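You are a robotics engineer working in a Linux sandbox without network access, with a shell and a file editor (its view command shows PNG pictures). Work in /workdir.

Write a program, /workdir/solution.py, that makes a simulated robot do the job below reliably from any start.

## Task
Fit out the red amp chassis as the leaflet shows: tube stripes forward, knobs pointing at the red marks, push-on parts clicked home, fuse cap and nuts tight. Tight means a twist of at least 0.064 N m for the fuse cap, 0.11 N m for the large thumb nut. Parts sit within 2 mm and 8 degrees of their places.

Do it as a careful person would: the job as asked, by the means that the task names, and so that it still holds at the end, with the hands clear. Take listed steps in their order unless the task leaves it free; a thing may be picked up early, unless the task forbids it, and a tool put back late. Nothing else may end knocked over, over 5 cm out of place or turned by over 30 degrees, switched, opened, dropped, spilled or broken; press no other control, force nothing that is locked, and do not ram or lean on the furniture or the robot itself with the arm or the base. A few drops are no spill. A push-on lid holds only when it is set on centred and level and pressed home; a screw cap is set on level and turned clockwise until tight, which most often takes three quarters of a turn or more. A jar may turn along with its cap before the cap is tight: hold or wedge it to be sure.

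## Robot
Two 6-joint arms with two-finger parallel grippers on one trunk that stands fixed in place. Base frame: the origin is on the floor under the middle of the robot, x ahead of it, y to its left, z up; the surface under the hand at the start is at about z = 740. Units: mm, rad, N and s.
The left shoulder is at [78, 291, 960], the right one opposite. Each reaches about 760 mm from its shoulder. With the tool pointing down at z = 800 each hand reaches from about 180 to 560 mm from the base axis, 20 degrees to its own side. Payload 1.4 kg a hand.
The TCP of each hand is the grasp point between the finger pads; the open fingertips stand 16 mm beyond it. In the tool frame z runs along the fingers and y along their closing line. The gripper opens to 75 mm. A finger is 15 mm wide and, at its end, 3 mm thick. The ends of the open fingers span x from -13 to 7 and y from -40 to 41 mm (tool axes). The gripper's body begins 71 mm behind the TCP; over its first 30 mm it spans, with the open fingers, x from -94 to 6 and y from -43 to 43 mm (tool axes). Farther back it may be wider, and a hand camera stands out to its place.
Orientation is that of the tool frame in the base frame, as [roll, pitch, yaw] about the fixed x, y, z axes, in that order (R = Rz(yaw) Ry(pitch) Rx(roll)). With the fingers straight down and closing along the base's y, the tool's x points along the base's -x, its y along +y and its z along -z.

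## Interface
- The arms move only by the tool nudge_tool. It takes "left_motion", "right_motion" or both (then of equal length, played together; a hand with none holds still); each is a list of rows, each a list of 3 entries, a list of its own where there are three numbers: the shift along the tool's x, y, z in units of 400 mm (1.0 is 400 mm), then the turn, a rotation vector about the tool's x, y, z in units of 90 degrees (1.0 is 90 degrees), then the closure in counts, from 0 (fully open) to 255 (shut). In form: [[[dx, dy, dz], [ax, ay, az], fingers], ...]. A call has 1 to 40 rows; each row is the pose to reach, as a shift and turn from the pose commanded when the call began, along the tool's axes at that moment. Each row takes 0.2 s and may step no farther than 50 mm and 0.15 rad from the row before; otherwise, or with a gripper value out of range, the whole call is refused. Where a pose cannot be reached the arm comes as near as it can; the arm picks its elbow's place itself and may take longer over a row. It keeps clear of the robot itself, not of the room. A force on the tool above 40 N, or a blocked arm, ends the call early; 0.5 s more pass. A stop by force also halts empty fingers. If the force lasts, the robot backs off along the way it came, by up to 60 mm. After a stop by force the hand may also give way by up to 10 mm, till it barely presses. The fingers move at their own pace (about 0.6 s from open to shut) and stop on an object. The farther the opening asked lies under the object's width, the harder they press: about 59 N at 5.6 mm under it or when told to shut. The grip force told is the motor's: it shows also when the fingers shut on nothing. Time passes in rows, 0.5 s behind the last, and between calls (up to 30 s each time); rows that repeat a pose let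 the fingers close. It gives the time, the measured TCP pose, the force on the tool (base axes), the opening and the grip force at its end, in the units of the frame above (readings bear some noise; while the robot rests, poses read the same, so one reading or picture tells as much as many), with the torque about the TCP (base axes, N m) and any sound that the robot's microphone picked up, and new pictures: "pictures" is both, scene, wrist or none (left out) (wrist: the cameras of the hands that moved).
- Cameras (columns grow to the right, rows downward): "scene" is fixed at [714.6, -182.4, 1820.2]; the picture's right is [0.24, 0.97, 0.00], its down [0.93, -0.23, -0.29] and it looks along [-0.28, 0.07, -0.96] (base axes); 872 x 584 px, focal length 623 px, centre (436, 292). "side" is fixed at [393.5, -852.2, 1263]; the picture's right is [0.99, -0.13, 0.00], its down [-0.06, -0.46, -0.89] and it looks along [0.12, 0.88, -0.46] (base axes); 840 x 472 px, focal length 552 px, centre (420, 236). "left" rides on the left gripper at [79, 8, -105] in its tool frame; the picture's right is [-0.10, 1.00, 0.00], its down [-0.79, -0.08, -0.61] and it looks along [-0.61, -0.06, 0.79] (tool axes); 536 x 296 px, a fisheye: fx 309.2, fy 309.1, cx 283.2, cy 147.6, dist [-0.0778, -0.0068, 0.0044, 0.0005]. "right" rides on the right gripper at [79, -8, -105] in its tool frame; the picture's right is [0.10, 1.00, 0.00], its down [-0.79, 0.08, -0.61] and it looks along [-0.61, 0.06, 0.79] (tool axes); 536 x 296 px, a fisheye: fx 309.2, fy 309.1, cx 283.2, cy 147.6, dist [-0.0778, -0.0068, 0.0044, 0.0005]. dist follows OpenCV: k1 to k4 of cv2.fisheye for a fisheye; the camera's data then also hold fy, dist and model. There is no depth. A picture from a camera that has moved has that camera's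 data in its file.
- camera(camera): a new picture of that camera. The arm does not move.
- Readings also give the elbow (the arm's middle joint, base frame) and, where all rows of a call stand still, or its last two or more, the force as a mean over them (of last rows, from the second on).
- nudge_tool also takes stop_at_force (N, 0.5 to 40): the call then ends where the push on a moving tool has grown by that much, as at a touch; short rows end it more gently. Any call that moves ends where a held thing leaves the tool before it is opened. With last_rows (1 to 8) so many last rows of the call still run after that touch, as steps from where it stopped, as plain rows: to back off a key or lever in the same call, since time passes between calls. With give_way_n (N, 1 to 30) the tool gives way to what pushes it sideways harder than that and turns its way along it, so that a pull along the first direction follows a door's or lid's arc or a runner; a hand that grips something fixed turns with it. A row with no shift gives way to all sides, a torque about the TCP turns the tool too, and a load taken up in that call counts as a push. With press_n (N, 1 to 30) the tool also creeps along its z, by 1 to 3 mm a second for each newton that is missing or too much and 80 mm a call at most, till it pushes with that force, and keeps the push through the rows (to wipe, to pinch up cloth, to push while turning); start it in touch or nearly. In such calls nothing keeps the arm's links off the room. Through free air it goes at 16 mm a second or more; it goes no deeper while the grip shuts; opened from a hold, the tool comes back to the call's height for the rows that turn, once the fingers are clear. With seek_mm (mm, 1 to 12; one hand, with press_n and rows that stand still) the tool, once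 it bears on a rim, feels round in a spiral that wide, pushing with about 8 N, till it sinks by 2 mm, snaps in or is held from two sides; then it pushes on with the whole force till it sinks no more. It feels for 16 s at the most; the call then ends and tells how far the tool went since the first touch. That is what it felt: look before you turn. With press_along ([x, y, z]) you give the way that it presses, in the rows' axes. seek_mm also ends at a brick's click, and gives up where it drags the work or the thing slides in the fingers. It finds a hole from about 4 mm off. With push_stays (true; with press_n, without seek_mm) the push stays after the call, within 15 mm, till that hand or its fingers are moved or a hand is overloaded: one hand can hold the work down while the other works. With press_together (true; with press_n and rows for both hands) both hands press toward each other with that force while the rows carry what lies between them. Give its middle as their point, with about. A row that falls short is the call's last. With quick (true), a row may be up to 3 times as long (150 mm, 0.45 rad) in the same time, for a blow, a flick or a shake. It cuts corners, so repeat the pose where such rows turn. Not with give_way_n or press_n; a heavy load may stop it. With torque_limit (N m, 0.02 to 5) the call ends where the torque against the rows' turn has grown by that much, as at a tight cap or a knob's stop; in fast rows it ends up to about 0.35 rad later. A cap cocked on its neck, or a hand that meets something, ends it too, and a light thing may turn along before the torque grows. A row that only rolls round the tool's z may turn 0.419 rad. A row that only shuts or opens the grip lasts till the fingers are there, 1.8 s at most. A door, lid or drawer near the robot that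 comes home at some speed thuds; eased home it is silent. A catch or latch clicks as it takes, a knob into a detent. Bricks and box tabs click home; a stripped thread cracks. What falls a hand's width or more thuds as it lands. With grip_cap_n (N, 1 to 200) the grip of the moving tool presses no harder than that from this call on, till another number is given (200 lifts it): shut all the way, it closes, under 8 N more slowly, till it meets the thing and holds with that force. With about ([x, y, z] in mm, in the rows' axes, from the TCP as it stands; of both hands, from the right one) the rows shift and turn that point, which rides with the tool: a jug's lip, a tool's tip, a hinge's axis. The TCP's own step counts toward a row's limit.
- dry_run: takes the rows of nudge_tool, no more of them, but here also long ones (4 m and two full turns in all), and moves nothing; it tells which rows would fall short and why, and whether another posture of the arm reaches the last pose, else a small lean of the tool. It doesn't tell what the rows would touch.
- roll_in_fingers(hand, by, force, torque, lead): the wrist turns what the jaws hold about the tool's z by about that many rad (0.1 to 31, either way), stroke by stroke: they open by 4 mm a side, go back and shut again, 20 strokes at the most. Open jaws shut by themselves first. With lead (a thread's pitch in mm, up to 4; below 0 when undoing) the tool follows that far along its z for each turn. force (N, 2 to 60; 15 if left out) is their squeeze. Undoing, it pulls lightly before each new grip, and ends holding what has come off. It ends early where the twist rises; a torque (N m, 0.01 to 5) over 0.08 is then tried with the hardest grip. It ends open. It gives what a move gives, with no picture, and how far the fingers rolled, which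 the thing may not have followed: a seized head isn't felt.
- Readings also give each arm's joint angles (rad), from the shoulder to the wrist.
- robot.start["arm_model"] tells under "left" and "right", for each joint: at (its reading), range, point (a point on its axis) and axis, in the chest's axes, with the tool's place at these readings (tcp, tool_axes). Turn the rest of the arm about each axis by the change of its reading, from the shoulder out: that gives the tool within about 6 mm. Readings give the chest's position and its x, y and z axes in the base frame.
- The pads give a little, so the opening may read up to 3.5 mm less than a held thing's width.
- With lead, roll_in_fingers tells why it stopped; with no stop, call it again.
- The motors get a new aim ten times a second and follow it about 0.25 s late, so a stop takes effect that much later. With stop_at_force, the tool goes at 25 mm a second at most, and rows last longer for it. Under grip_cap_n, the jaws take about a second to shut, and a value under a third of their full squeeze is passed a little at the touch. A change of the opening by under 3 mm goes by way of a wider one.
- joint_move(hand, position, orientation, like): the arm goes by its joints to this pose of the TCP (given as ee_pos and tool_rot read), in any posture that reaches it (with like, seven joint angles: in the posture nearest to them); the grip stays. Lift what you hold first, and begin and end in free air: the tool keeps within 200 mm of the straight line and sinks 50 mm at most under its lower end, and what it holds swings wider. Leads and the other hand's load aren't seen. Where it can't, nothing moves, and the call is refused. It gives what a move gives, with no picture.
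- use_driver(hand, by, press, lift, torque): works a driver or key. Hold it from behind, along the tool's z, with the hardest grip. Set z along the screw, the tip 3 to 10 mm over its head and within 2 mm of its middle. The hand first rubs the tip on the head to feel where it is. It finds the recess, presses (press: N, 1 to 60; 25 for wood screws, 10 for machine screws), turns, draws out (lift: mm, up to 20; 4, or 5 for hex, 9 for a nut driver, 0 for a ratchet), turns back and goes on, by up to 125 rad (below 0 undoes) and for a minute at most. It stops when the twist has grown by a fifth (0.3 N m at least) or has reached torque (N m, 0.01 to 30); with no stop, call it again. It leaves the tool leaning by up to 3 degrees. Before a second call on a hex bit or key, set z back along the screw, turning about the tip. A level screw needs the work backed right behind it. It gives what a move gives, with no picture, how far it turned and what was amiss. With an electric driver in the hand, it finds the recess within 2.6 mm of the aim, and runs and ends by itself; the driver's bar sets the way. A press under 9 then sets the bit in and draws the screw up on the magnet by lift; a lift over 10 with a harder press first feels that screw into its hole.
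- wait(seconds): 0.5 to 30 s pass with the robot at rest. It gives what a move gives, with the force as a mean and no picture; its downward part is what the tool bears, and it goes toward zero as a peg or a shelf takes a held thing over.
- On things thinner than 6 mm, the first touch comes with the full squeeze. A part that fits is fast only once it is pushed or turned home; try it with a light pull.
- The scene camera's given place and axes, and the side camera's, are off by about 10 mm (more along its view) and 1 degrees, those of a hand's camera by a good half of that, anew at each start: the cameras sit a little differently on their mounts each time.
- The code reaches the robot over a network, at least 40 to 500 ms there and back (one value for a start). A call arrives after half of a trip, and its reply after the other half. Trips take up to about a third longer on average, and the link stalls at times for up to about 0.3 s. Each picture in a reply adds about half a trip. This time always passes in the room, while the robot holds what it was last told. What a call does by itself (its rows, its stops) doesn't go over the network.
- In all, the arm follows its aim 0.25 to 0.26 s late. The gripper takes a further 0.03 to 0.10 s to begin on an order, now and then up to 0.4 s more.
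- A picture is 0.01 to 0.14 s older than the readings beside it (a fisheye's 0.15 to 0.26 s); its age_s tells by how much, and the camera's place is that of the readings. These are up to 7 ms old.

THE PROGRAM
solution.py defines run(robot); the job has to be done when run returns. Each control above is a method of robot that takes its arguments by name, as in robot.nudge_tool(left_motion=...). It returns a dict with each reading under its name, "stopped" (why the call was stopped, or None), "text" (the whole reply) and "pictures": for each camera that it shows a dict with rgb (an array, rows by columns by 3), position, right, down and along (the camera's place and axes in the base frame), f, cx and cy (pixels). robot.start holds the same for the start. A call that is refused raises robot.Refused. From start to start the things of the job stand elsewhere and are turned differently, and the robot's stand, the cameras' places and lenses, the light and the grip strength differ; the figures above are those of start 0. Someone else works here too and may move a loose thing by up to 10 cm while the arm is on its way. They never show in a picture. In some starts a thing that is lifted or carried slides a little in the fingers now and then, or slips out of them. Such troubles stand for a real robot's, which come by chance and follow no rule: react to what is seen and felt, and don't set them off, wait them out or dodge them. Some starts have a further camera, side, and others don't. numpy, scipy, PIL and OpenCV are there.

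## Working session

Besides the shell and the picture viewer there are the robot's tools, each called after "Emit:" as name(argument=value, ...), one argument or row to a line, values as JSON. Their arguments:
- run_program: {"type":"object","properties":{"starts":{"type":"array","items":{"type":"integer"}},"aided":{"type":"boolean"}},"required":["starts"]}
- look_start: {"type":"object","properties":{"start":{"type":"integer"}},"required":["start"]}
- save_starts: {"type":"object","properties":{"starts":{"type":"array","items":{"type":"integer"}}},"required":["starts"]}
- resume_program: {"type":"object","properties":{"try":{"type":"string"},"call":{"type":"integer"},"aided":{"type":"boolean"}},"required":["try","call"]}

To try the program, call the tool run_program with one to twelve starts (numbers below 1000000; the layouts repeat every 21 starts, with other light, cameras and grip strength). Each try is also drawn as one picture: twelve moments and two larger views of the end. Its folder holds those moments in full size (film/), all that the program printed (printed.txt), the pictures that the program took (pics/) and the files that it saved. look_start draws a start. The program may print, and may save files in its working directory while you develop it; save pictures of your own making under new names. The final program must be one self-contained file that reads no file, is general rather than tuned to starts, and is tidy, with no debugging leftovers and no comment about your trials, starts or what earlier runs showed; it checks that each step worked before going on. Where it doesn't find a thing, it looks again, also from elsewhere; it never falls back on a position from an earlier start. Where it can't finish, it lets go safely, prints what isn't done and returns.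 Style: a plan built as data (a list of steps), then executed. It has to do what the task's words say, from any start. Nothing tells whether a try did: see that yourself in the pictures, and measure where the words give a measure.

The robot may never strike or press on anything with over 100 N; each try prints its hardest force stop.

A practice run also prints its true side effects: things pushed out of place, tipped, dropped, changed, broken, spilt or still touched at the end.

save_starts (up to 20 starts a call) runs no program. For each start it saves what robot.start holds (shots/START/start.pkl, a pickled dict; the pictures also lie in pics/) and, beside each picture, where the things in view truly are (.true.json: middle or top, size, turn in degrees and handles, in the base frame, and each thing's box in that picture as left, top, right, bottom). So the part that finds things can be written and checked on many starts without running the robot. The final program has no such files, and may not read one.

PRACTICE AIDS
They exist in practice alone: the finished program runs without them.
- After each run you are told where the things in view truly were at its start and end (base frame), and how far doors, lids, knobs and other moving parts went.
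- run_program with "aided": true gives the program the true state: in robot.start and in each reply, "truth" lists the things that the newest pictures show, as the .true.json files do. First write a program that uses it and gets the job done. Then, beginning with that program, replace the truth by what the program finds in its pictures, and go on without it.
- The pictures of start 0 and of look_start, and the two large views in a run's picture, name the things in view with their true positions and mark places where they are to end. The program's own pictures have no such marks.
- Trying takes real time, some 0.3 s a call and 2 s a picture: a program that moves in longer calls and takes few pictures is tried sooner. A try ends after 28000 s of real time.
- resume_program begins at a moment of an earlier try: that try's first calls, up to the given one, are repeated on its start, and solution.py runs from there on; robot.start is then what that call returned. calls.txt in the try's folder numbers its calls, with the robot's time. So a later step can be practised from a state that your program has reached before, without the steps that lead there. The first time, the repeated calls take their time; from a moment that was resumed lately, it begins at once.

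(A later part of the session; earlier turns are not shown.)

View /workdir/v/a.png

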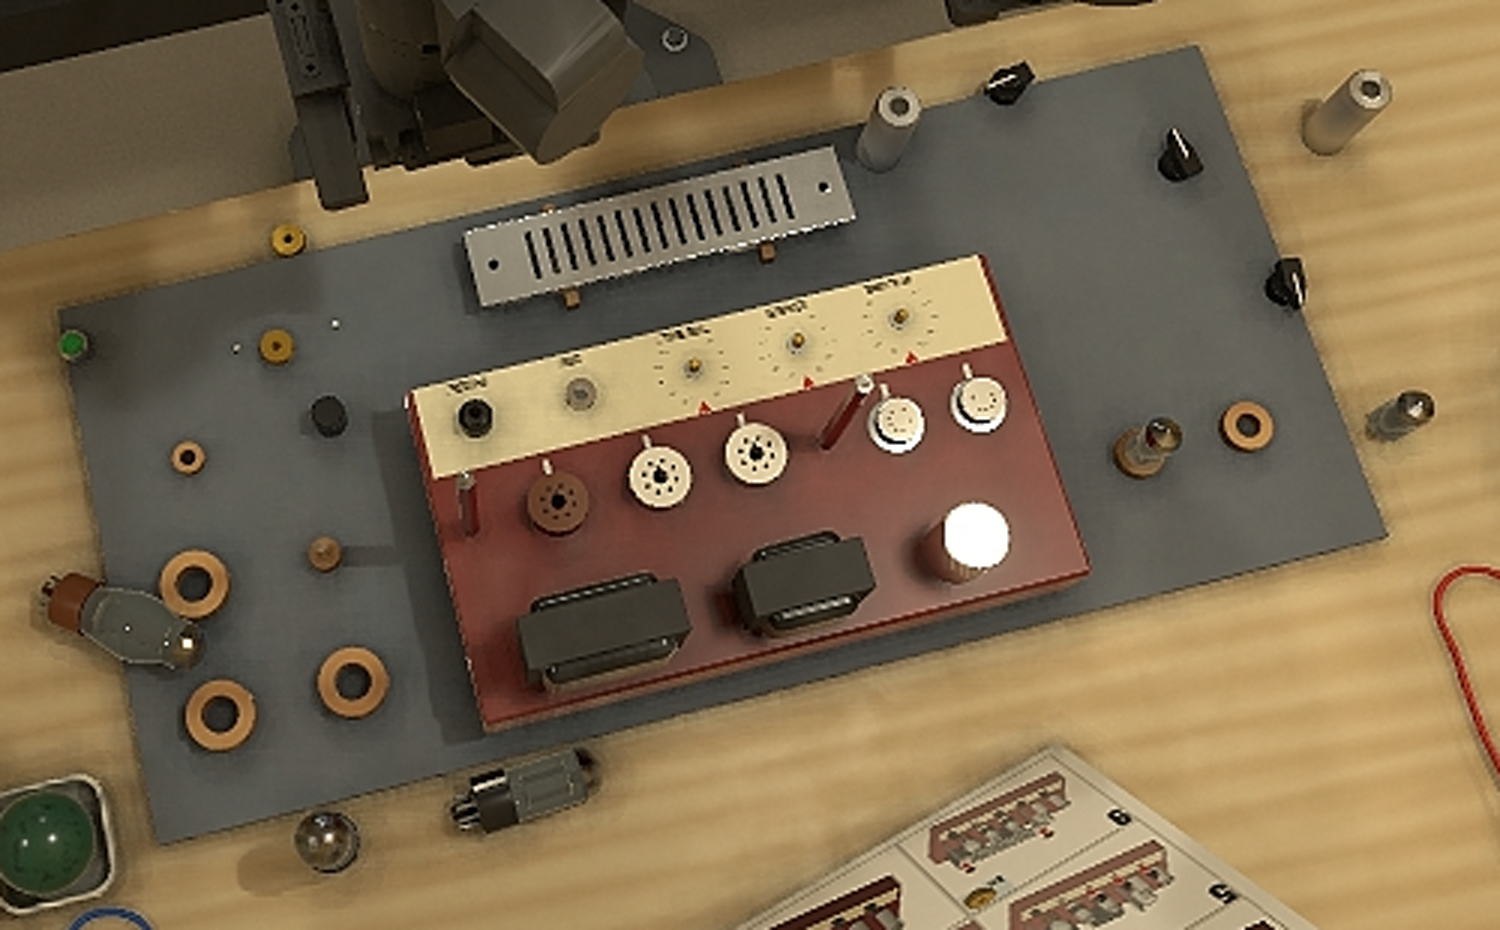

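View /workdir/v/b.png

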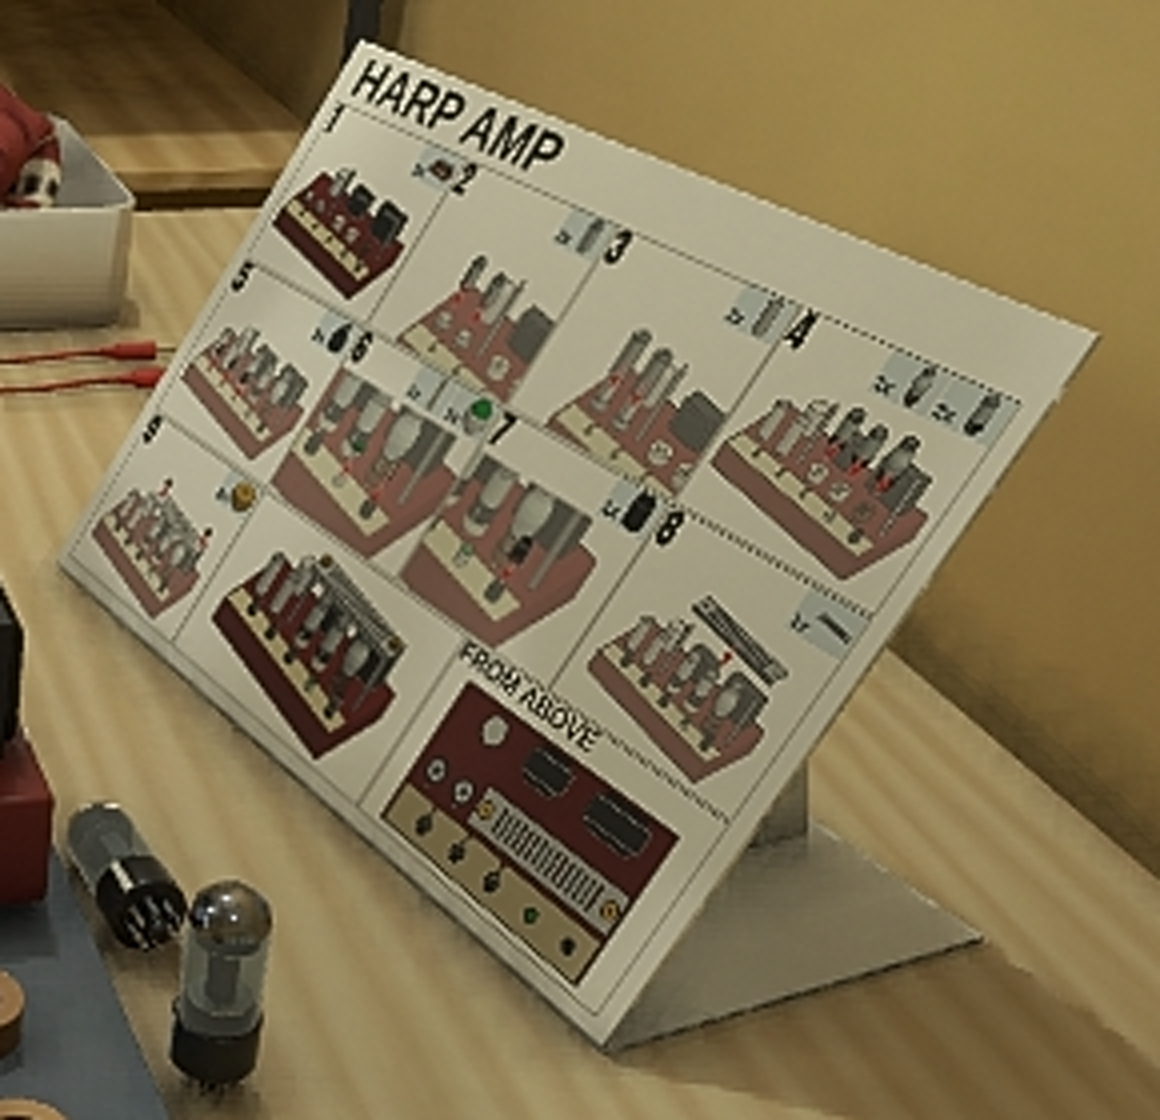

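View /workdir/v/c.png

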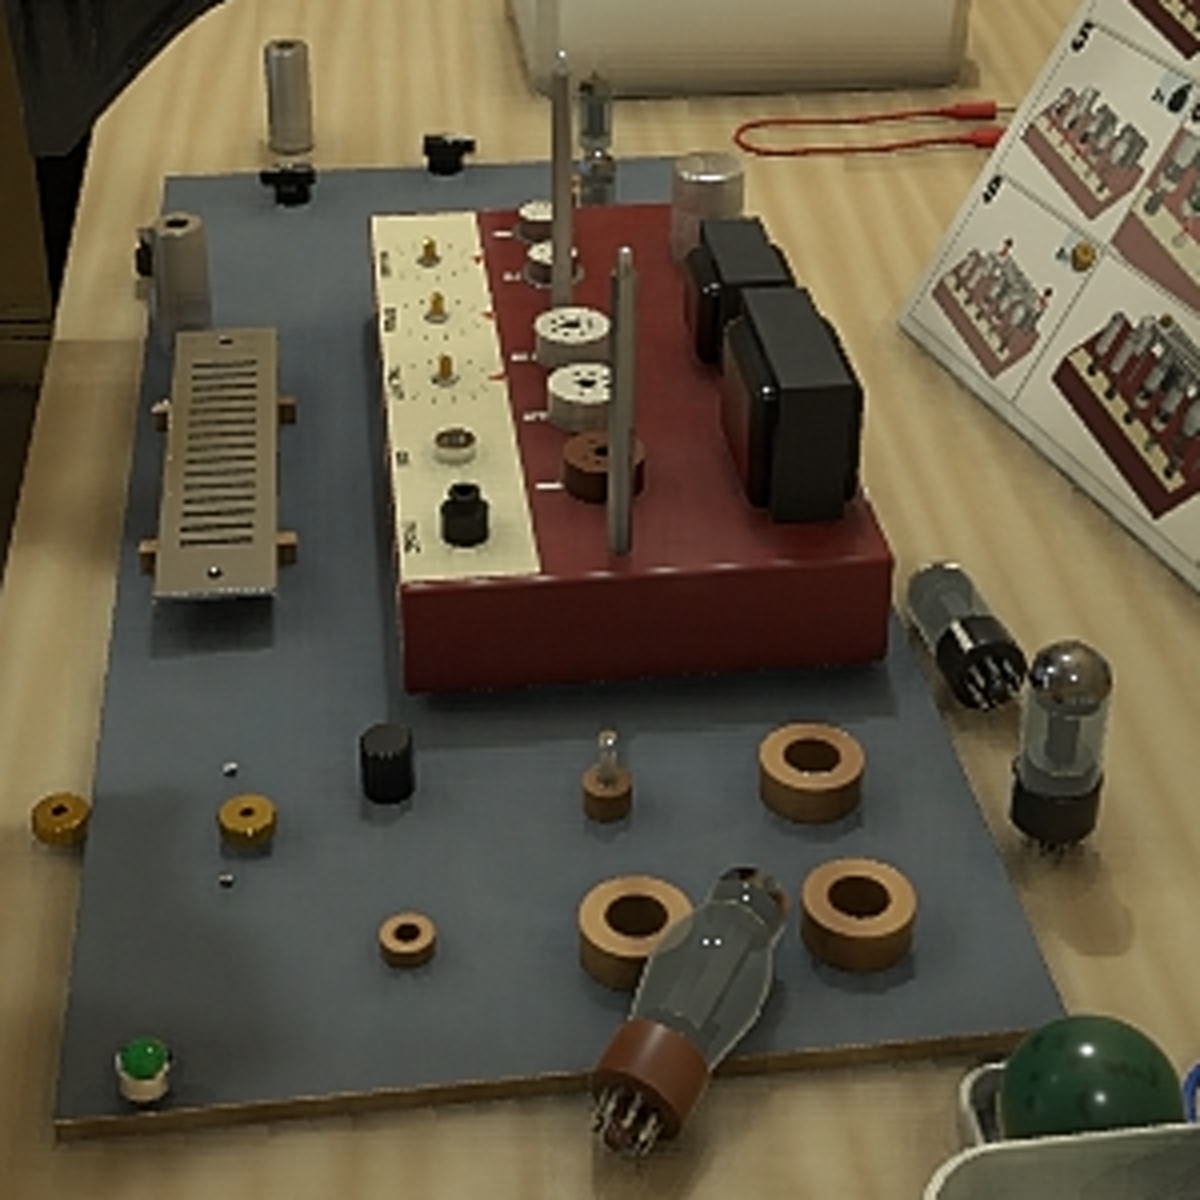

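```bash
cd /workdir; cat > tools/truth.py <<'E'
import json,glob,sys,pickle
def things(s):
    out={}
    for f in sorted(glob.glob(f'/workdir/shots/{s}/pics/*.true.json')):
        for t in json.load(open(f))['things']:
            out[(t['name'],tuple(t['centre']))]=t
    return sorted(out.values(),key=lambda t:t['name'])
if __name__=='__main__':
  for s in map(int,sys.argv[1:]):
    st=pickle.load(open(f'/workdir/shots/{s}/start.pkl','rb'))
    print('== start',s,list(st['pictures']),st['left_ee_pos'],st['right_ee_pos'])
    for t in things(s): print('  ',t['name'][:14].ljust(14),*[int(x) for x in t['centre']],'yaw',int(t['yaw']),'tilt',t['tilt'], {k:v for k,v in t.items() if k not in('name','centre','size','yaw','tilt','foot_top_z','box')} or '')
E
python3 tools/truth.py 1 2 3 4 5 21 22
```

```text
== start 1 ['scene', 'right', 'left', 'side'] [271.8, 32.0, 999.3] [284.4, -175.2, 999.2]
   amp chassis    410 -105 841 yaw -90 tilt 0 
   black power tu 511 -342 792 yaw 165 tilt 0 
   black power tu 507 -423 792 yaw 55 tilt 0 
   brown rectifie 341 -447 767 yaw 68 tilt 87 
   ceramic fuse   385 -340 765 yaw -90 tilt 0 
   fuse cap       290 -323 760 yaw 138 tilt 0 
   green pilot je 402 -492 749 yaw 44 tilt 0 
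   large thumb nu 237 -328 754 yaw 158 tilt 0 
   pointer knob   283 124 759 yaw 22 tilt 0 
   pointer knob   216 146 759 yaw 154 tilt 0 
   pointer knob   239 274 750 yaw -113 tilt 0 
   small preamp t 479 157 760 yaw -162 tilt 90 
   small preamp t 413 267 768 yaw 160 tilt 0 
   tube guard     243 -105 766 yaw -90 tilt 0 
   tube shield    309 289 754 yaw -1 tilt 90 
   tube shield    224 79 782 yaw -114 tilt 0 
== start 2 ['scene', 'right', 'left', 'side'] [299.5, 145.5, 998.8] [307.3, -129.8, 998.6]
   amp chassis    510 -55 841 yaw -90 tilt 0 
   black power tu 488 -321 764 yaw -91 tilt 92 
   black power tu 604 -355 792 yaw 70 tilt 0 
   brown rectifie 431 -403 766 yaw -180 tilt 78 
   ceramic fuse   485 -290 765 yaw -90 tilt 0 
   fuse cap       410 -290 760 yaw -90 tilt 0 
   green pilot je 607 -272 758 yaw -124 tilt 0 
   large thumb nu 331 -218 754 yaw -64 tilt 0 
   pointer knob   377 179 759 yaw -115 tilt 0 
   pointer knob   287 190 753 yaw 173 tilt 29 
   pointer knob   418 267 759 yaw -90 tilt 0 
   small preamp t 504 217 777 yaw -36 tilt 0 
   small preamp t 546 281 777 yaw 99 tilt 0 
   tube guard     343 -55 766 yaw -90 tilt 0 
   tube shield    338 101 782 yaw 112 tilt 0 
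   tube shield    408 323 773 yaw -15 tilt 0 
== start 3 ['scene', 'right', 'left', 'side'] [288.4, 167.1, 999.7] [286.5, -428.0, 998.7]
   amp chassis    408 27 841 yaw -91 tilt 0 
   black power tu 535 -219 783 yaw 130 tilt 0 
   black power tu 446 -391 759 yaw -56 tilt 101 
   brown rectifie 411 -389 761 yaw 0 tilt 100 
   ceramic fuse   385 -240 765 yaw -90 tilt 0 
   fuse cap       349 -204 760 yaw -106 tilt 0 
   green pilot je 570 -329 748 yaw 54 tilt 49 
   large thumb nu 247 -150 754 yaw 128 tilt 0 
   pointer knob   251 171 759 yaw -89 tilt 0 
   pointer knob   314 254 759 yaw -153 tilt 0 
   pointer knob   246 290 759 yaw 108 tilt 0 
   small preamp t 435 254 766 yaw -172 tilt 69 
   small preamp t 421 342 777 yaw 77 tilt 0 
   tube guard     243 -5 766 yaw -90 tilt 0 
   tube shield    518 228 782 yaw -88 tilt 0 
   tube shield    338 329 782 yaw -106 tilt 0 
== start 4 ['scene', 'right', 'left', 'side'] [282.0, 274.3, 998.0] [268.9, -40.8, 998.4]
   amp chassis    410 45 841 yaw -90 tilt 0 
   black power tu 460 -190 794 yaw -90 tilt 0 
   black power tu 460 -265 794 yaw -90 tilt 0 
   brown rectifie 396 -310 766 yaw 125 tilt 82 
   ceramic fuse   385 -190 765 yaw -90 tilt 0 
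   fuse cap       331 -246 760 yaw -84 tilt 0 
   green pilot je 548 -157 749 yaw -13 tilt 180 
   large thumb nu 210 -101 754 yaw 149 tilt 0 
   pointer knob   217 275 759 yaw -125 tilt 0 
   pointer knob   320 335 759 yaw -126 tilt 0 
   pointer knob   236 352 759 yaw 127 tilt 0 
   small preamp t 446 308 777 yaw -178 tilt 0 
   small preamp t 456 389 777 yaw -156 tilt 0 
   tube guard     243 45 766 yaw -90 tilt 0 
   tube shield    447 448 773 yaw 92 tilt 0 
   tube shield    317 446 773 yaw -153 tilt 0 
== start 5 ['scene', 'right', 'left', 'side'] [296.2, 260.0, 998.6] [268.1, -43.0, 998.6]
   amp chassis    410 45 841 yaw -90 tilt 0 
   black power tu 580 -181 755 yaw 90 tilt 93 
   black power tu 388 -224 764 yaw -130 tilt 92 
   brown rectifie 350 -345 758 yaw 117 tilt 87 
   ceramic fuse   385 -190 765 yaw -89 tilt 0 
   fuse cap       312 -152 760 yaw -19 tilt 0 
   green pilot je 281 -111 758 yaw 177 tilt 0 
   large thumb nu 238 -104 754 yaw -174 tilt 0 
   pointer knob   263 251 759 yaw -124 tilt 0 
   pointer knob   282 300 759 yaw -90 tilt 0 
   pointer knob   305 497 750 yaw -31 tilt 0 
   small preamp t 401 267 777 yaw -61 tilt 0 
   small preamp t 417 327 777 yaw -124 tilt 0 
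   tube guard     243 45 766 yaw -90 tilt 0 
   tube shield    493 358 782 yaw 138 tilt 0 
   tube shield    587 358 773 yaw -59 tilt 0 
== start 21 ['scene', 'right', 'left', 'side'] [305.0, 135.2, 998.9] [258.6, -88.5, 998.5]
   amp chassis    510 -5 841 yaw -90 tilt 0 
   black power tu 640 -160 755 yaw 5 tilt 92 
   black power tu 642 -270 783 yaw -94 tilt 0 
   brown rectifie 496 -358 766 yaw 144 tilt 78 
   ceramic fuse   485 -240 765 yaw -90 tilt 0 
   fuse cap       407 -220 760 yaw 52 tilt 0 
   green pilot je 328 -357 758 yaw 44 tilt 0 
   large thumb nu 290 -221 745 yaw 106 tilt 0 
   pointer knob   301 226 759 yaw -169 tilt 0 
   pointer knob   372 313 759 yaw 98 tilt 0 
   pointer knob   466 348 759 yaw -97 tilt 0 
   small preamp t 540 230 780 yaw -90 tilt 0 
   small preamp t 557 378 768 yaw 174 tilt 0 
   tube guard     343 -5 766 yaw -90 tilt 0 
   tube shield    373 413 773 yaw -136 tilt 0 
   tube shield    321 141 782 yaw -153 tilt 0 
== start 22 ['scene', 'right', 'left', 'side'] [268.7, 51.8, 999.0] [282.4, -178.7, 999.0]
   amp chassis    410 -105 841 yaw -90 tilt 0 
   black power tu 511 -342 792 yaw 165 tilt 0 
   black power tu 507 -423 792 yaw 55 tilt 0 
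   brown rectifie 341 -447 767 yaw 68 tilt 87 
   ceramic fuse   385 -340 765 yaw -90 tilt 0 
   fuse cap       290 -323 760 yaw 138 tilt 0 
   green pilot je 402 -492 749 yaw 44 tilt 0 
   large thumb nu 237 -328 754 yaw 158 tilt 0 
   pointer knob   283 124 759 yaw 22 tilt 0 
   pointer knob   216 146 759 yaw 154 tilt 0 
   pointer knob   239 274 750 yaw -113 tilt 0 
   small preamp t 479 157 760 yaw -162 tilt 90 
   small preamp t 413 267 768 yaw 160 tilt 0 
   tube guard     243 -105 766 yaw -90 tilt 0 
   tube shield    309 289 754 yaw -1 tilt 90 
   tube shield    224 79 782 yaw -114 tilt 0 
```

```bash
cd /workdir; python3 -c "
import cv2,numpy as np
ims=[cv2.imread(f'shots/{s}/pics/000_scene.png') for s in range(1,7)]
print([i.shape for i in ims])
ims=[cv2.resize(i,(872,584)) for i in ims]
cv2.imwrite('v/a.png',np.vstack([np.hstack(ims[i:i+2]) for i in (0,2,4)]))
"
```

```text
[(584, 872, 3), (584, 872, 3), (584, 872, 3), (584, 872, 3), (584, 872, 3), (584, 872, 3)]
```

View /workdir/v/a.png

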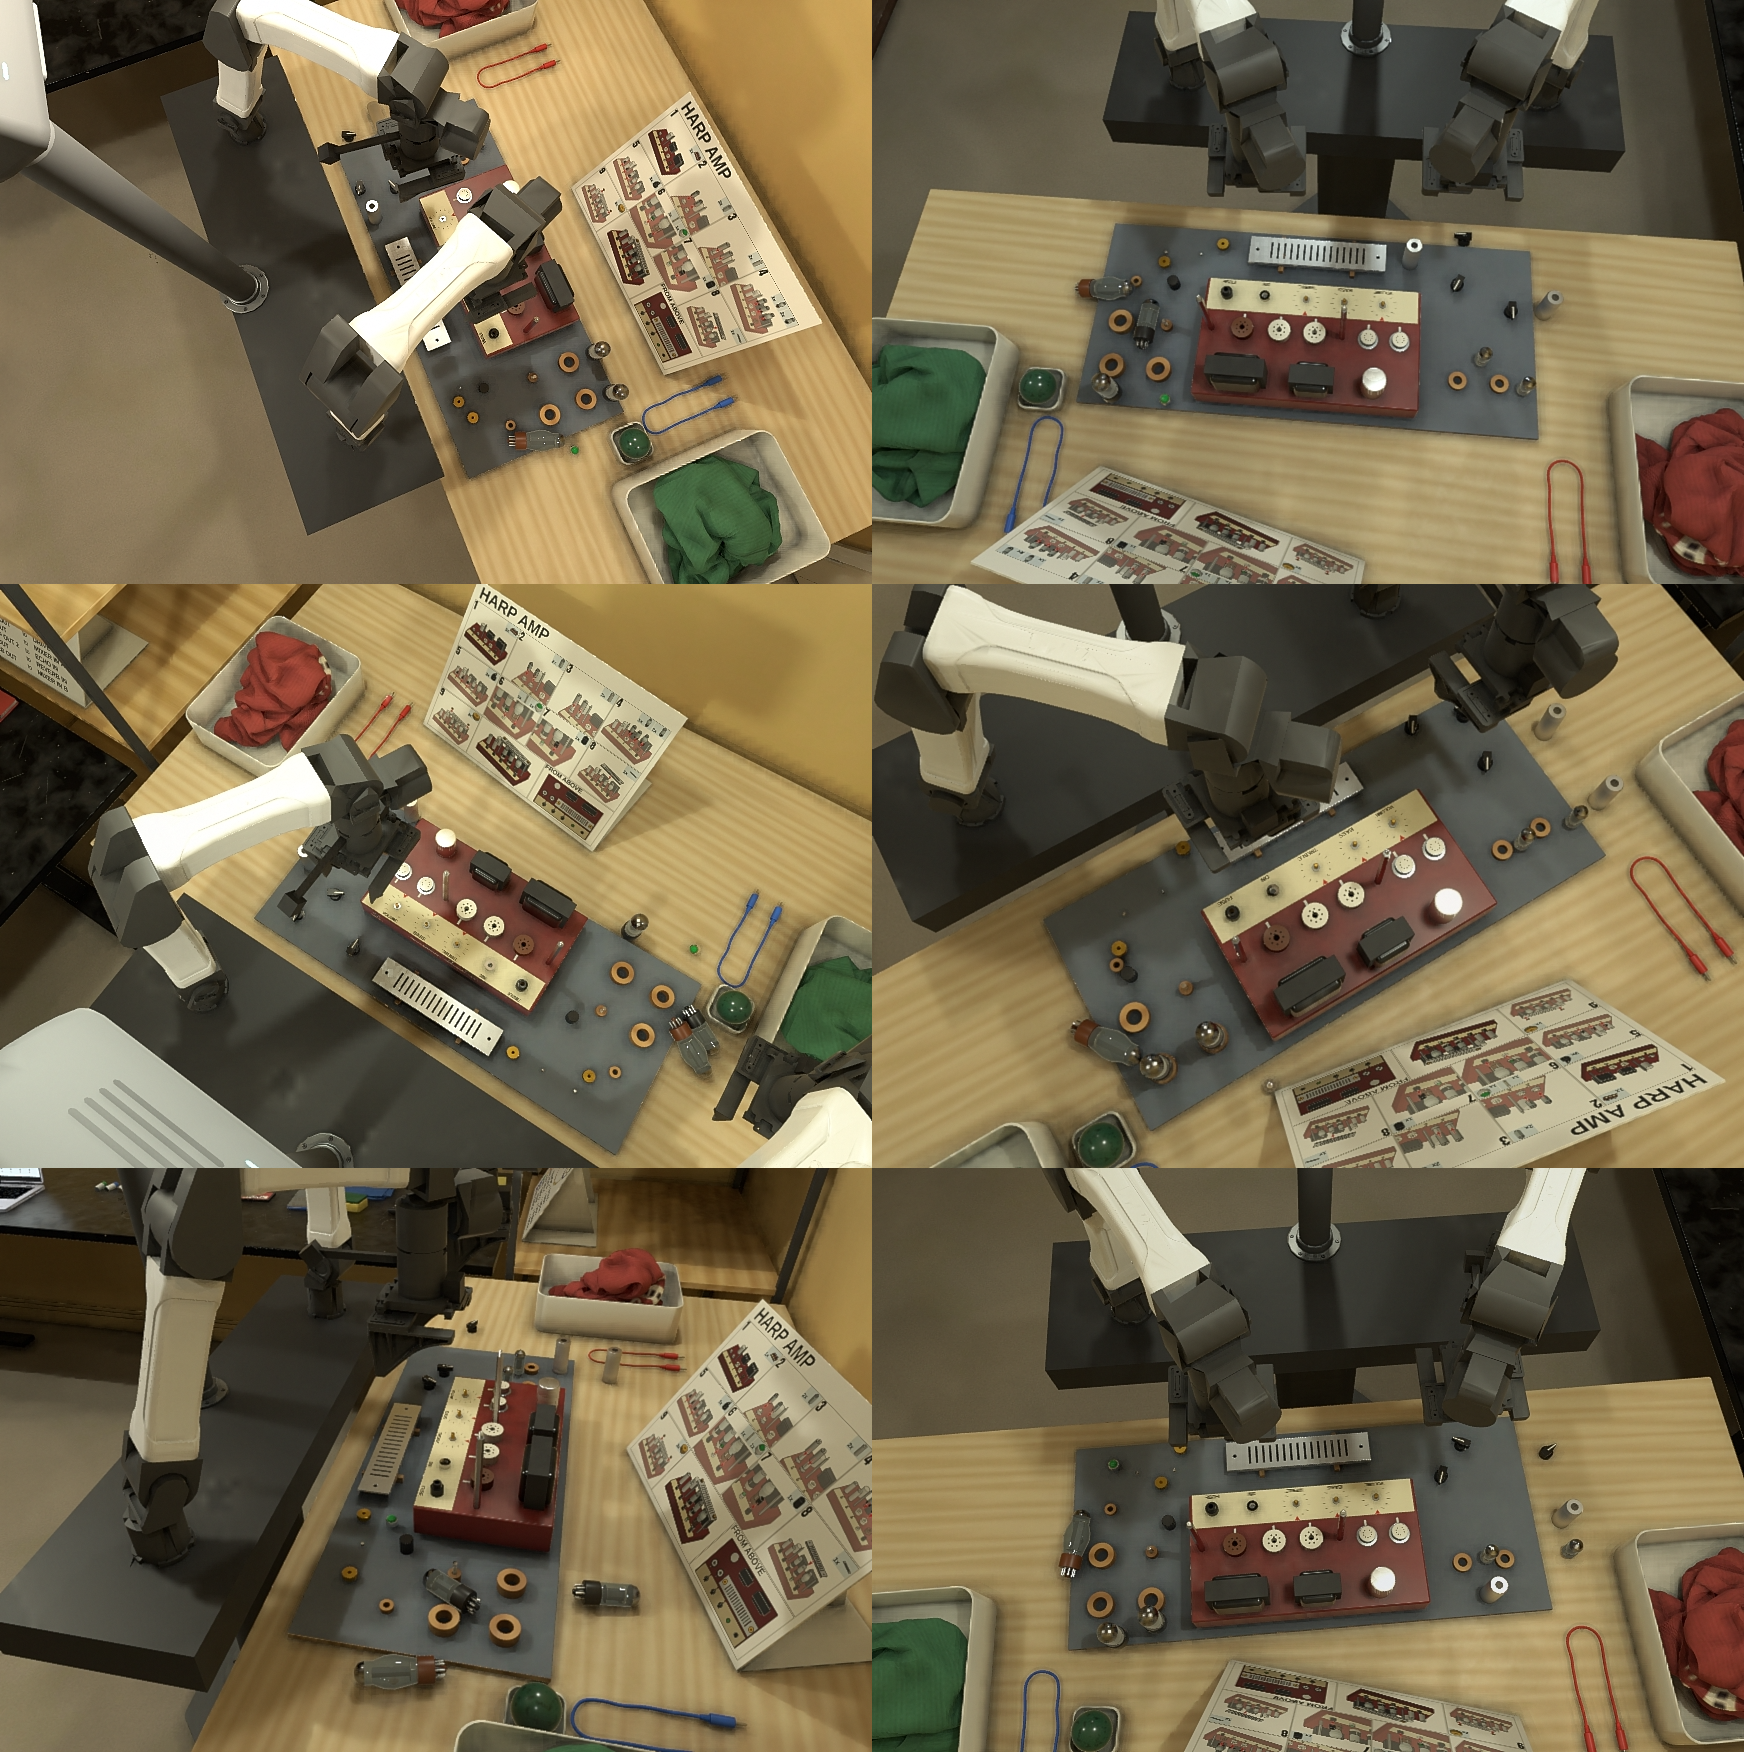

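```bash
cd /workdir; python3 - <<'E'
import sys; sys.path.insert(0,'tools')
from truth import things
import pickle
ab={'amp chassis':'CH','black power tube':'PW','brown rectifier tube':'RE','ceramic fuse':'FU','fuse cap':'CAP','green pilot jewel':'JW','large thumb nut':'NUT','pointer knob':'KN','small preamp tube':'PRE','tube guard':'GD','tube shield':'SH'}
names=set()
for s in range(21):
    T=things(s)+[t for t in things(s+21)] if s+21<40 else things(s)
    seen=set(); o=[]
    for t in sorted(T,key=lambda t:t['name']):
        names.add((t['name'],tuple(t['size'])))
        k=(t['name'],tuple(t['centre']))
        if k in seen: continue
        seen.add(k)
        o.append(f"{ab.get(t['name'],t['name'])}({int(t['centre'][0])},{int(t['centre'][1])},{int(t['centre'][2])}"+(f" T{t['tilt']}" if t['tilt'] else '')+(f" y{int(t['yaw'])}" if t['name'] in('amp chassis','tube guard') else '')+")")
    print(s,' '.join(o))
print(names)
for s in range(40):
    st=pickle.load(open(f'shots/{s}/start.pkl','rb'))
    P=st['pictures']
    print(s,P['scene']['position'].round(),P['scene']['f'],P['side']['position'].round() if 'side' in P else None,P['left']['f'],P['left']['rgb'].shape,P['left']['cx'],P['left']['cy'], st['chest position'])
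E
```

```text
0 CH(510,-5,841 y-90) PW(640,-160,755 T92) PW(642,-270,783) RE(496,-358,766 T78) FU(485,-240,765) CAP(407,-220,760) JW(328,-357,758) NUT(290,-221,745) KN(301,226,759) KN(372,313,759) KN(466,348,759) PRE(540,230,780) PRE(557,378,768) GD(343,-5,766 y-90) SH(373,413,773) SH(321,141,782)
1 CH(410,-105,841 y-90) PW(511,-342,792) PW(507,-423,792) RE(341,-447,767 T87) FU(385,-340,765) CAP(290,-323,760) JW(402,-492,749) NUT(237,-328,754) KN(283,124,759) KN(216,146,759) KN(239,274,750) PRE(479,157,760 T90) PRE(413,267,768) GD(243,-105,766 y-90) SH(309,289,754 T90) SH(224,79,782)
2 CH(510,-55,841 y-90) PW(488,-321,764 T92) PW(604,-355,792) RE(431,-403,766 T78) FU(485,-290,765) CAP(410,-290,760) JW(607,-272,758) NUT(331,-218,754) KN(377,179,759) KN(287,190,753 T29) KN(418,267,759) PRE(504,217,777) PRE(546,281,777) GD(343,-55,766 y-90) SH(338,101,782) SH(408,323,773)
3 CH(408,27,841 y-91) PW(535,-219,783) PW(446,-391,759 T101) RE(411,-389,761 T100) FU(385,-240,765) CAP(349,-204,760) JW(570,-329,748 T49) NUT(247,-150,754) KN(251,171,759) KN(314,254,759) KN(246,290,759) PRE(435,254,766 T69) PRE(421,342,777) GD(243,-5,766 y-90) SH(518,228,782) SH(338,329,782)
4 CH(410,45,841 y-90) PW(460,-190,794) PW(460,-265,794) RE(396,-310,766 T82) FU(385,-190,765) CAP(331,-246,760) JW(548,-157,749 T180) NUT(210,-101,754) KN(217,275,759) KN(320,335,759) KN(236,352,759) PRE(446,308,777) PRE(456,389,777) GD(243,45,766 y-90) SH(447,448,773) SH(317,446,773)
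5 CH(410,45,841 y-90) PW(580,-181,755 T93) PW(388,-224,764 T92) RE(350,-345,758 T87) FU(385,-190,765) CAP(312,-152,760) JW(281,-111,758) NUT(238,-104,754) KN(263,251,759) KN(282,300,759) KN(305,497,750) PRE(401,267,777) PRE(417,327,777) GD(243,45,766 y-90) SH(493,358,782) SH(587,358,773)
6 CH(460,-55,841 y-90) PW(544,-282,792) PW(562,-338,792) RE(415,-404,767 T87) FU(435,-290,765) CAP(391,-263,760) JW(287,-350,758) NUT(265,-244,754) KN(350,168,759) KN(295,208,759) KN(317,350,750) PRE(485,218,777) PRE(485,347,768) GD(293,-55,766 y-90) SH(540,213,782) SH(431,349,773)
7 CH(510,95,841 y-90) PW(597,-164,792) PW(642,-241,783) RE(456,-324,758 T87) FU(485,-140,765) CAP(450,-129,760) JW(411,-297,749) NUT(356,-88,754) KN(278,300,750) KN(362,324,759) KN(276,369,751 T90) PRE(516,333,777) PRE(536,452,777) GD(343,95,766 y-90) SH(654,292,754 T90) SH(433,495,773)
8 CH(560,-5,841 y-90) PW(610,-240,794) PW(661,-344,792) RE(565,-366,766 T78) RE(565,-367,766 T78) FU(535,-240,765) CAP(425,-276,760) JW(686,-171,749) NUT(360,-169,754) KN(366,215,759) KN(509,262,759) KN(420,373,751 T90) KN(420,372,751 T90) PRE(621,235,777) PRE(587,341,777) GD(393,-5,766 y-90) SH(560,227,782) SH(468,331,782)
9 CH(560,-5,841 y-90) PW(693,-285,783) PW(709,-324,756 T92) RE(511,-345,767 T87) FU(535,-240,765) CAP(437,-291,760) JW(716,-298,748 T90) NUT(417,-217,754) NUT(373,-245,754) KN(389,194,759) KN(365,248,759) KN(395,318,759) KN(364,248,759) KN(394,318,759) PRE(588,265,777) PRE(570,332,777) GD(393,-5,766 y-90) SH(736,160,773) SH(484,197,782)
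10 CH(510,-5,841 y-90) PW(631,-276,783) PW(644,-337,783) RE(588,-438,758 T87) FU(485,-240,765) CAP(428,-201,760) JW(524,-377,749 T137) NUT(388,-185,754) KN(354,180,759) KN(424,207,759) KN(351,274,759) PRE(582,195,759 T90) PRE(524,260,777) GD(343,-5,766 y-90) SH(402,314,782) SH(586,329,782)
11 CH(560,45,841 y-90) PW(549,-155,764 T92) PW(681,-239,783) RE(462,-228,767 T87) RE(462,-227,767 T87) FU(535,-190,765) CAP(412,-140,760) JW(455,-149,758) NUT(372,-146,754) KN(354,285,759) KN(482,332,759) KN(337,355,750) KN(482,333,759) PRE(540,322,759 T90) PRE(586,421,768) GD(393,45,766 y-90) SH(388,362,782) SH(631,319,782)
12 CH(510,45,841 y-90) PW(650,-164,759 T101) PW(504,-393,755 T93) PW(503,-393,755 T93) RE(441,-280,767 T86) FU(485,-190,765) CAP(397,-153,760) JW(507,-420,748 T90) JW(506,-420,748 T90) NUT(334,-135,754) KN(353,219,759) KN(412,289,759) KN(464,391,759) KN(413,289,759) PRE(540,280,780) PRE(540,393,777) GD(343,45,766 y-90) SH(622,439,754 T90) SH(354,437,773) SH(623,439,754 T90) SH(355,437,773)
13 CH(460,95,841 y-90) PW(643,-162,755 T92) PW(498,-292,760 T101) RE(372,-366,758 T87) FU(435,-140,765) CAP(342,-115,760) JW(260,-189,758) NUT(294,-126,754) KN(217,276,749 T110) KN(322,332,759) KN(272,366,759) KN(273,366,759) PRE(490,330,780) PRE(508,415,777) GD(293,95,766 y-90) SH(556,363,782) SH(610,179,773) SH(610,178,773)
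14 CH(560,95,841 y-90) PW(701,-129,755 T92) PW(610,-215,794) RE(421,-194,767 T87) FU(535,-140,765) CAP(471,-100,760) JW(665,-206,758) NUT(384,-48,754) KN(384,280,759) KN(473,362,759) KN(490,449,759) PRE(619,324,777) PRE(601,493,768) GD(393,95,766 y-90) SH(436,267,782) SH(408,487,773)
15 CH(510,-5,841 y-90) PW(599,-251,792) PW(560,-315,794) RE(460,-241,767 T87) RE(460,-240,767 T87) FU(485,-240,765) CAP(419,-219,760) JW(429,-385,749) NUT(280,-215,745) NUT(350,-265,754) KN(382,173,759) KN(282,212,750) KN(312,303,759) KN(282,213,750) PRE(517,221,777) PRE(512,314,777) GD(343,-5,766 y-90) SH(462,397,773) SH(341,393,754 T90)
16 CH(510,45,841 y-90) PW(652,-151,783) PW(653,-242,783) RE(519,-333,761 T102) RE(518,-334,761 T102) FU(485,-190,765) CAP(453,-153,760) JW(303,-273,758) NUT(366,-142,754) KN(316,252,759) KN(324,348,759) KN(285,409,750) KN(316,251,759) KN(324,347,759) KN(286,409,750) PRE(525,383,777) PRE(568,431,768) GD(343,45,766 y-90) SH(465,389,782) SH(658,349,754 T90) SH(658,348,754 T90)
17 CH(460,95,841 y-90) PW(598,-195,783) PW(472,-296,755 T92) PW(472,-297,755 T92) RE(439,-282,792) FU(435,-140,765) CAP(382,-159,760) JW(401,-105,758) NUT(356,-104,754) KN(407,293,759) KN(216,325,749 T110) KN(264,394,759) PRE(499,304,777) PRE(504,416,777) GD(293,95,766 y-90) SH(276,243,782) SH(414,452,782)
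18 CH(510,-105,841 y-90) PW(560,-340,794) PW(572,-448,792) RE(509,-464,767 T86) FU(485,-340,765) CAP(444,-352,760) JW(338,-400,758) NUT(323,-248,754) KN(372,111,759) KN(422,164,759) KN(322,299,750) PRE(559,162,777) PRE(512,247,777) GD(343,-105,766 y-90) SH(364,48,782) SH(504,185,782)
19 CH(560,-5,841 y-90) PW(652,-209,792) PW(610,-315,794) RE(513,-341,768 T86) FU(535,-240,765) CAP(486,-245,760) JW(439,-179,758) NUT(330,-189,745) KN(383,194,759) KN(472,218,759) KN(356,290,759) PRE(563,275,777) PRE(609,352,777) GD(393,-5,766 y-90) SH(713,256,754 T90) SH(333,6,773)
20 CH(460,45,841 y-90) PW(555,-162,792) PW(510,-265,794) RE(407,-290,767 T87) FU(435,-190,765) CAP(337,-232,760) JW(605,-127,749) NUT(234,-145,745) KN(377,275,759) KN(332,300,759) KN(265,342,759) PRE(516,293,777) PRE(528,332,777) GD(293,45,766 y-90) SH(388,361,782) SH(468,449,773)
{('green pilot jewel', (17.0, 17.0, 19.0)), ('amp chassis', (340.0, 190.0, 184.0)), ('black power tube', (32.0, 32.0, 85.0)), ('fuse cap', (19.0, 18.0, 23.0)), ('ceramic fuse', (6.0, 6.0, 32.0)), ('small preamp tube', (21.0, 21.0, 56.0)), ('tube shield', (27.0, 27.0, 66.0)), ('tube guard', (228.0, 48.0, 11.0)), ('brown rectifier tube', (39.0, 37.0, 105.0)), ('pointer knob', (21.0, 30.0, 20.0)), ('large thumb nut', (20.0, 20.0, 11.0))}
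0 [ 715. -182. 1820.] 623.2 [ 394. -852. 1263.] 309.2 (296, 536, 3) 283.2 147.6 [0.1, -0.1, 960.1]
1 [ 191. -342. 1824.] 555.7 [  58. -950. 1172.] 309.2 (296, 536, 3) 283.2 147.6 [0.0, 0.3, 960.1]
2 [ 847.   -4. 1804.] 685.4 [  19. -819. 1224.] 309.2 (296, 536, 3) 283.2 147.6 [-0.1, -0.1, 959.9]
3 [  88. -114. 1851.] 655.9 [ 657. -909. 1162.] 309.2 (296, 536, 3) 283.2 147.6 [0.1, -0.1, 960.0]
4 [ 596. -137. 1777.] 768.2 [  84.  911. 1121.] 309.2 (296, 536, 3) 283.2 147.6 [-0.1, -0.1, 960.0]
5 [ 475. -777. 1436.] 679.2 [  118. -1209.  1211.] 309.2 (296, 536, 3) 283.2 147.6 [0.0, 0.1, 960.1]
6 [ 744.  -72. 1835.] 720.0 [-351. -990. 1411.] 309.2 (296, 536, 3) 283.2 147.6 [-0.3, 0.1, 959.8]
7 [ 183. -173. 1823.] 613.9 [  64.  901. 1193.] 309.2 (296, 536, 3) 283.2 147.6 [-0.1, -0.2, 960.1]
8 [  98.  -82. 1811.] 671.1 [ 910. -757. 1179.] 309.2 (296, 536, 3) 283.2 147.6 [-0.1, 0.1, 960.2]
9 [ 594. -203. 1876.] 580.4 [ -48.  720. 1128.] 309.2 (296, 536, 3) 283.2 147.6 [-0.1, 0.1, 959.9]
10 [ 536.  -33. 1880.] 802.3 [ -55.  744. 1148.] 309.2 (296, 536, 3) 283.2 147.6 [0.1, -0.1, 959.9]
11 [ 253.   38. 1905.] 679.1 [ 623. -879. 1283.] 309.2 (296, 536, 3) 283.2 147.6 [0.1, -0.0, 960.1]
12 [ 693.  -43. 1866.] 662.1 [ 162.  885. 1150.] 309.2 (296, 536, 3) 283.2 147.6 [-0.0, 0.1, 959.9]
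13 [ 232.   18. 1892.] 770.6 [ 316.  936. 1163.] 309.2 (296, 536, 3) 283.2 147.6 [-0.1, -0.0, 959.9]
14 [ 692.   70. 1873.] 745.2 [ 320. -846. 1101.] 309.2 (296, 536, 3) 283.2 147.6 [-0.1, 0.0, 960.2]
15 [ 255.   61. 1838.] 627.6 [ 103.  827. 1158.] 309.2 (296, 536, 3) 283.2 147.6 [0.0, 0.0, 960.1]
16 [ 931. -686. 1463.] 691.7 [ 272.  980. 1288.] 309.2 (296, 536, 3) 283.2 147.6 [-0.0, -0.1, 960.0]
17 [ 173. -230. 1792.] 681.2 [  105. -1101.  1418.] 309.2 (296, 536, 3) 283.2 147.6 [-0.1, 0.2, 960.2]
18 [ 615. -191. 1913.] 736.4 [-626. -687. 1480.] 309.2 (296, 536, 3) 283.2 147.6 [0.0, 0.2, 959.8]
19 [ 353. -209. 1844.] 582.6 [  558. -1210.  1350.] 309.2 (296, 536, 3) 283.2 147.6 [0.1, 0.0, 960.0]
20 [ 456.  -70. 1808.] 720.3 [  16. -733. 1156.] 309.2 (296, 536, 3) 283.2 147.6 [-0.1, -0.0, 959.8]
21 [ 764.  100. 1822.] 781.8 [ 302. -838. 1258.] 309.2 (296, 536, 3) 283.2 147.6 [-0.1, 0.0, 960.0]
22 [ 841. -535. 1548.] 577.6 [ 112. -945. 1235.] 309.2 (296, 536, 3) 283.2 147.6 [0.0, -0.1, 960.1]
23 [ 538. -100. 1877.] 662.5 [-419. -809. 1464.] 309.2 (296, 536, 3) 283.2 147.6 [0.1, 0.1, 960.1]
24 [  48. -183. 1830.] 773.4 [  38.  800. 1237.] 309.2 (296, 536, 3) 283.2 147.6 [0.1, -0.2, 959.9]
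25 [ 168.  -93. 1842.] 676.8 [ 103.  906. 1147.] 309.2 (296, 536, 3) 283.2 147.6 [-0.1, -0.1, 960.2]
26 [ 762.   30. 1848.] 727.1 [ 290. -843. 1298.] 309.2 (296, 536, 3) 283.2 147.6 [0.0, -0.1, 959.9]
27 [ 741.  -79. 1835.] 719.2 [  11.  862. 1097.] 309.2 (296, 536, 3) 283.2 147.6 [0.1, -0.0, 960.0]
28 [ 170. -184. 1817.] 753.2 [  598. -1104.  1429.] 309.2 (296, 536, 3) 283.2 147.6 [-0.2, 0.0, 960.1]
29 [ 637.  -64. 1851.] 596.7 [ 172. -831. 1298.] 309.2 (296, 536, 3) 283.2 147.6 [-0.0, 0.1, 960.0]
30 [ 229.  243. 1814.] 706.4 [  17.  769. 1086.] 309.2 (296, 536, 3) 283.2 147.6 [0.2, 0.1, 960.1]
31 [ 529.   42. 1876.] 594.2 [ 153.  805. 1225.] 309.2 (296, 536, 3) 283.2 147.6 [-0.1, -0.1, 960.0]
32 [ 731.    2. 1919.] 619.5 [ 360.  926. 1343.] 309.2 (296, 536, 3) 283.2 147.6 [-0.1, 0.1, 960.1]
33 [ 682.    9. 1871.] 752.8 [ -38. -688. 1280.] 309.2 (296, 536, 3) 283.2 147.6 [-0.2, 0.1, 960.0]
34 [ 212. -273. 1848.] 616.5 [ 152.  901. 1198.] 309.2 (296, 536, 3) 283.2 147.6 [0.0, 0.1, 960.2]
35 [ 287. -235. 1807.] 608.2 [ 427. -828. 1246.] 309.2 (296, 536, 3) 283.2 147.6 [-0.0, 0.2, 960.0]
36 [ 263.  -51. 1841.] 735.6 [ -104. -1460.  1570.] 309.2 (296, 536, 3) 283.2 147.6 [0.1, -0.0, 959.9]
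37 [ 147. -168. 1905.] 719.1 [ 896. -793. 1316.] 309.2 (296, 536, 3) 283.2 147.6 [-0.1, -0.0, 960.1]
38 [ 165. -254. 1782.] 724.4 [   56. -1163.  1172.] 309.2 (296, 536, 3) 283.2 147.6 [-0.0, 0.0, 960.0]
39 [ 256.  -74. 1892.] 800.3 [ 143. -877. 1285.] 309.2 (296, 536, 3) 283.2 147.6 [0.0, 0.1, 959.9]
```

```bash
cd /workdir; cat > solution.py <<'E'
import numpy as np, time, os, pickle
from scipy.spatial.transform import Rotation as Rot
def rpy(R): return Rot.from_matrix(R).as_euler('xyz').tolist()
def tool(yaw,pitch):
    return Rot.from_euler('z',yaw,degrees=True).as_matrix()@Rot.from_euler('y',-pitch,degrees=True).as_matrix()@np.diag([-1.,1,-1])
def run(robot):
    print(os.getcwd(), os.listdir('.'), os.cpu_count())
    print([m for m in dir(robot) if not m.startswith('_')])
    t=time.time()
    r=robot.nudge_tool(left_motion=[[[0,0,20/400],[0,0,0],0]],pictures='none'); print(time.time()-t,r['text']); t=time.time()
    r=robot.nudge_tool(left_motion=[[[0,0,-20/400],[0,0,0],0]],pictures='wrist'); print(time.time()-t,r['text']); t=time.time()
    r=robot.camera(camera='left'); print(time.time()-t,r['text'],r.keys()); t=time.time()
    r=robot.camera(camera='scene'); print(time.time()-t,r['text']); t=time.time()
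    r=robot.dry_run(left_motion=[[[-1,0,0],[0,0,0],0]]); print(time.time()-t,r['text']); t=time.time()
    for h,p,y,pi in [('left',[300,380,950],0,0),('right',[620,-100,1010],-5,45),('right',[680,-100,930],-5,45),('right',[450,-100,960],0,0),('right',[440,-130,880],0,0),('right',[300,-300,950],0,0),('left',[440,110,880],0,0),('left',[520,240,850],0,20)]:
        try:
            r=robot.joint_move(hand=h,position=p,orientation=rpy(tool(y,pi))); print(time.time()-t,r['text']); t=time.time()
            robot.camera(camera=h)
        except robot.Refused as e: print('refused',e)
E
```

```text
(no output)
```

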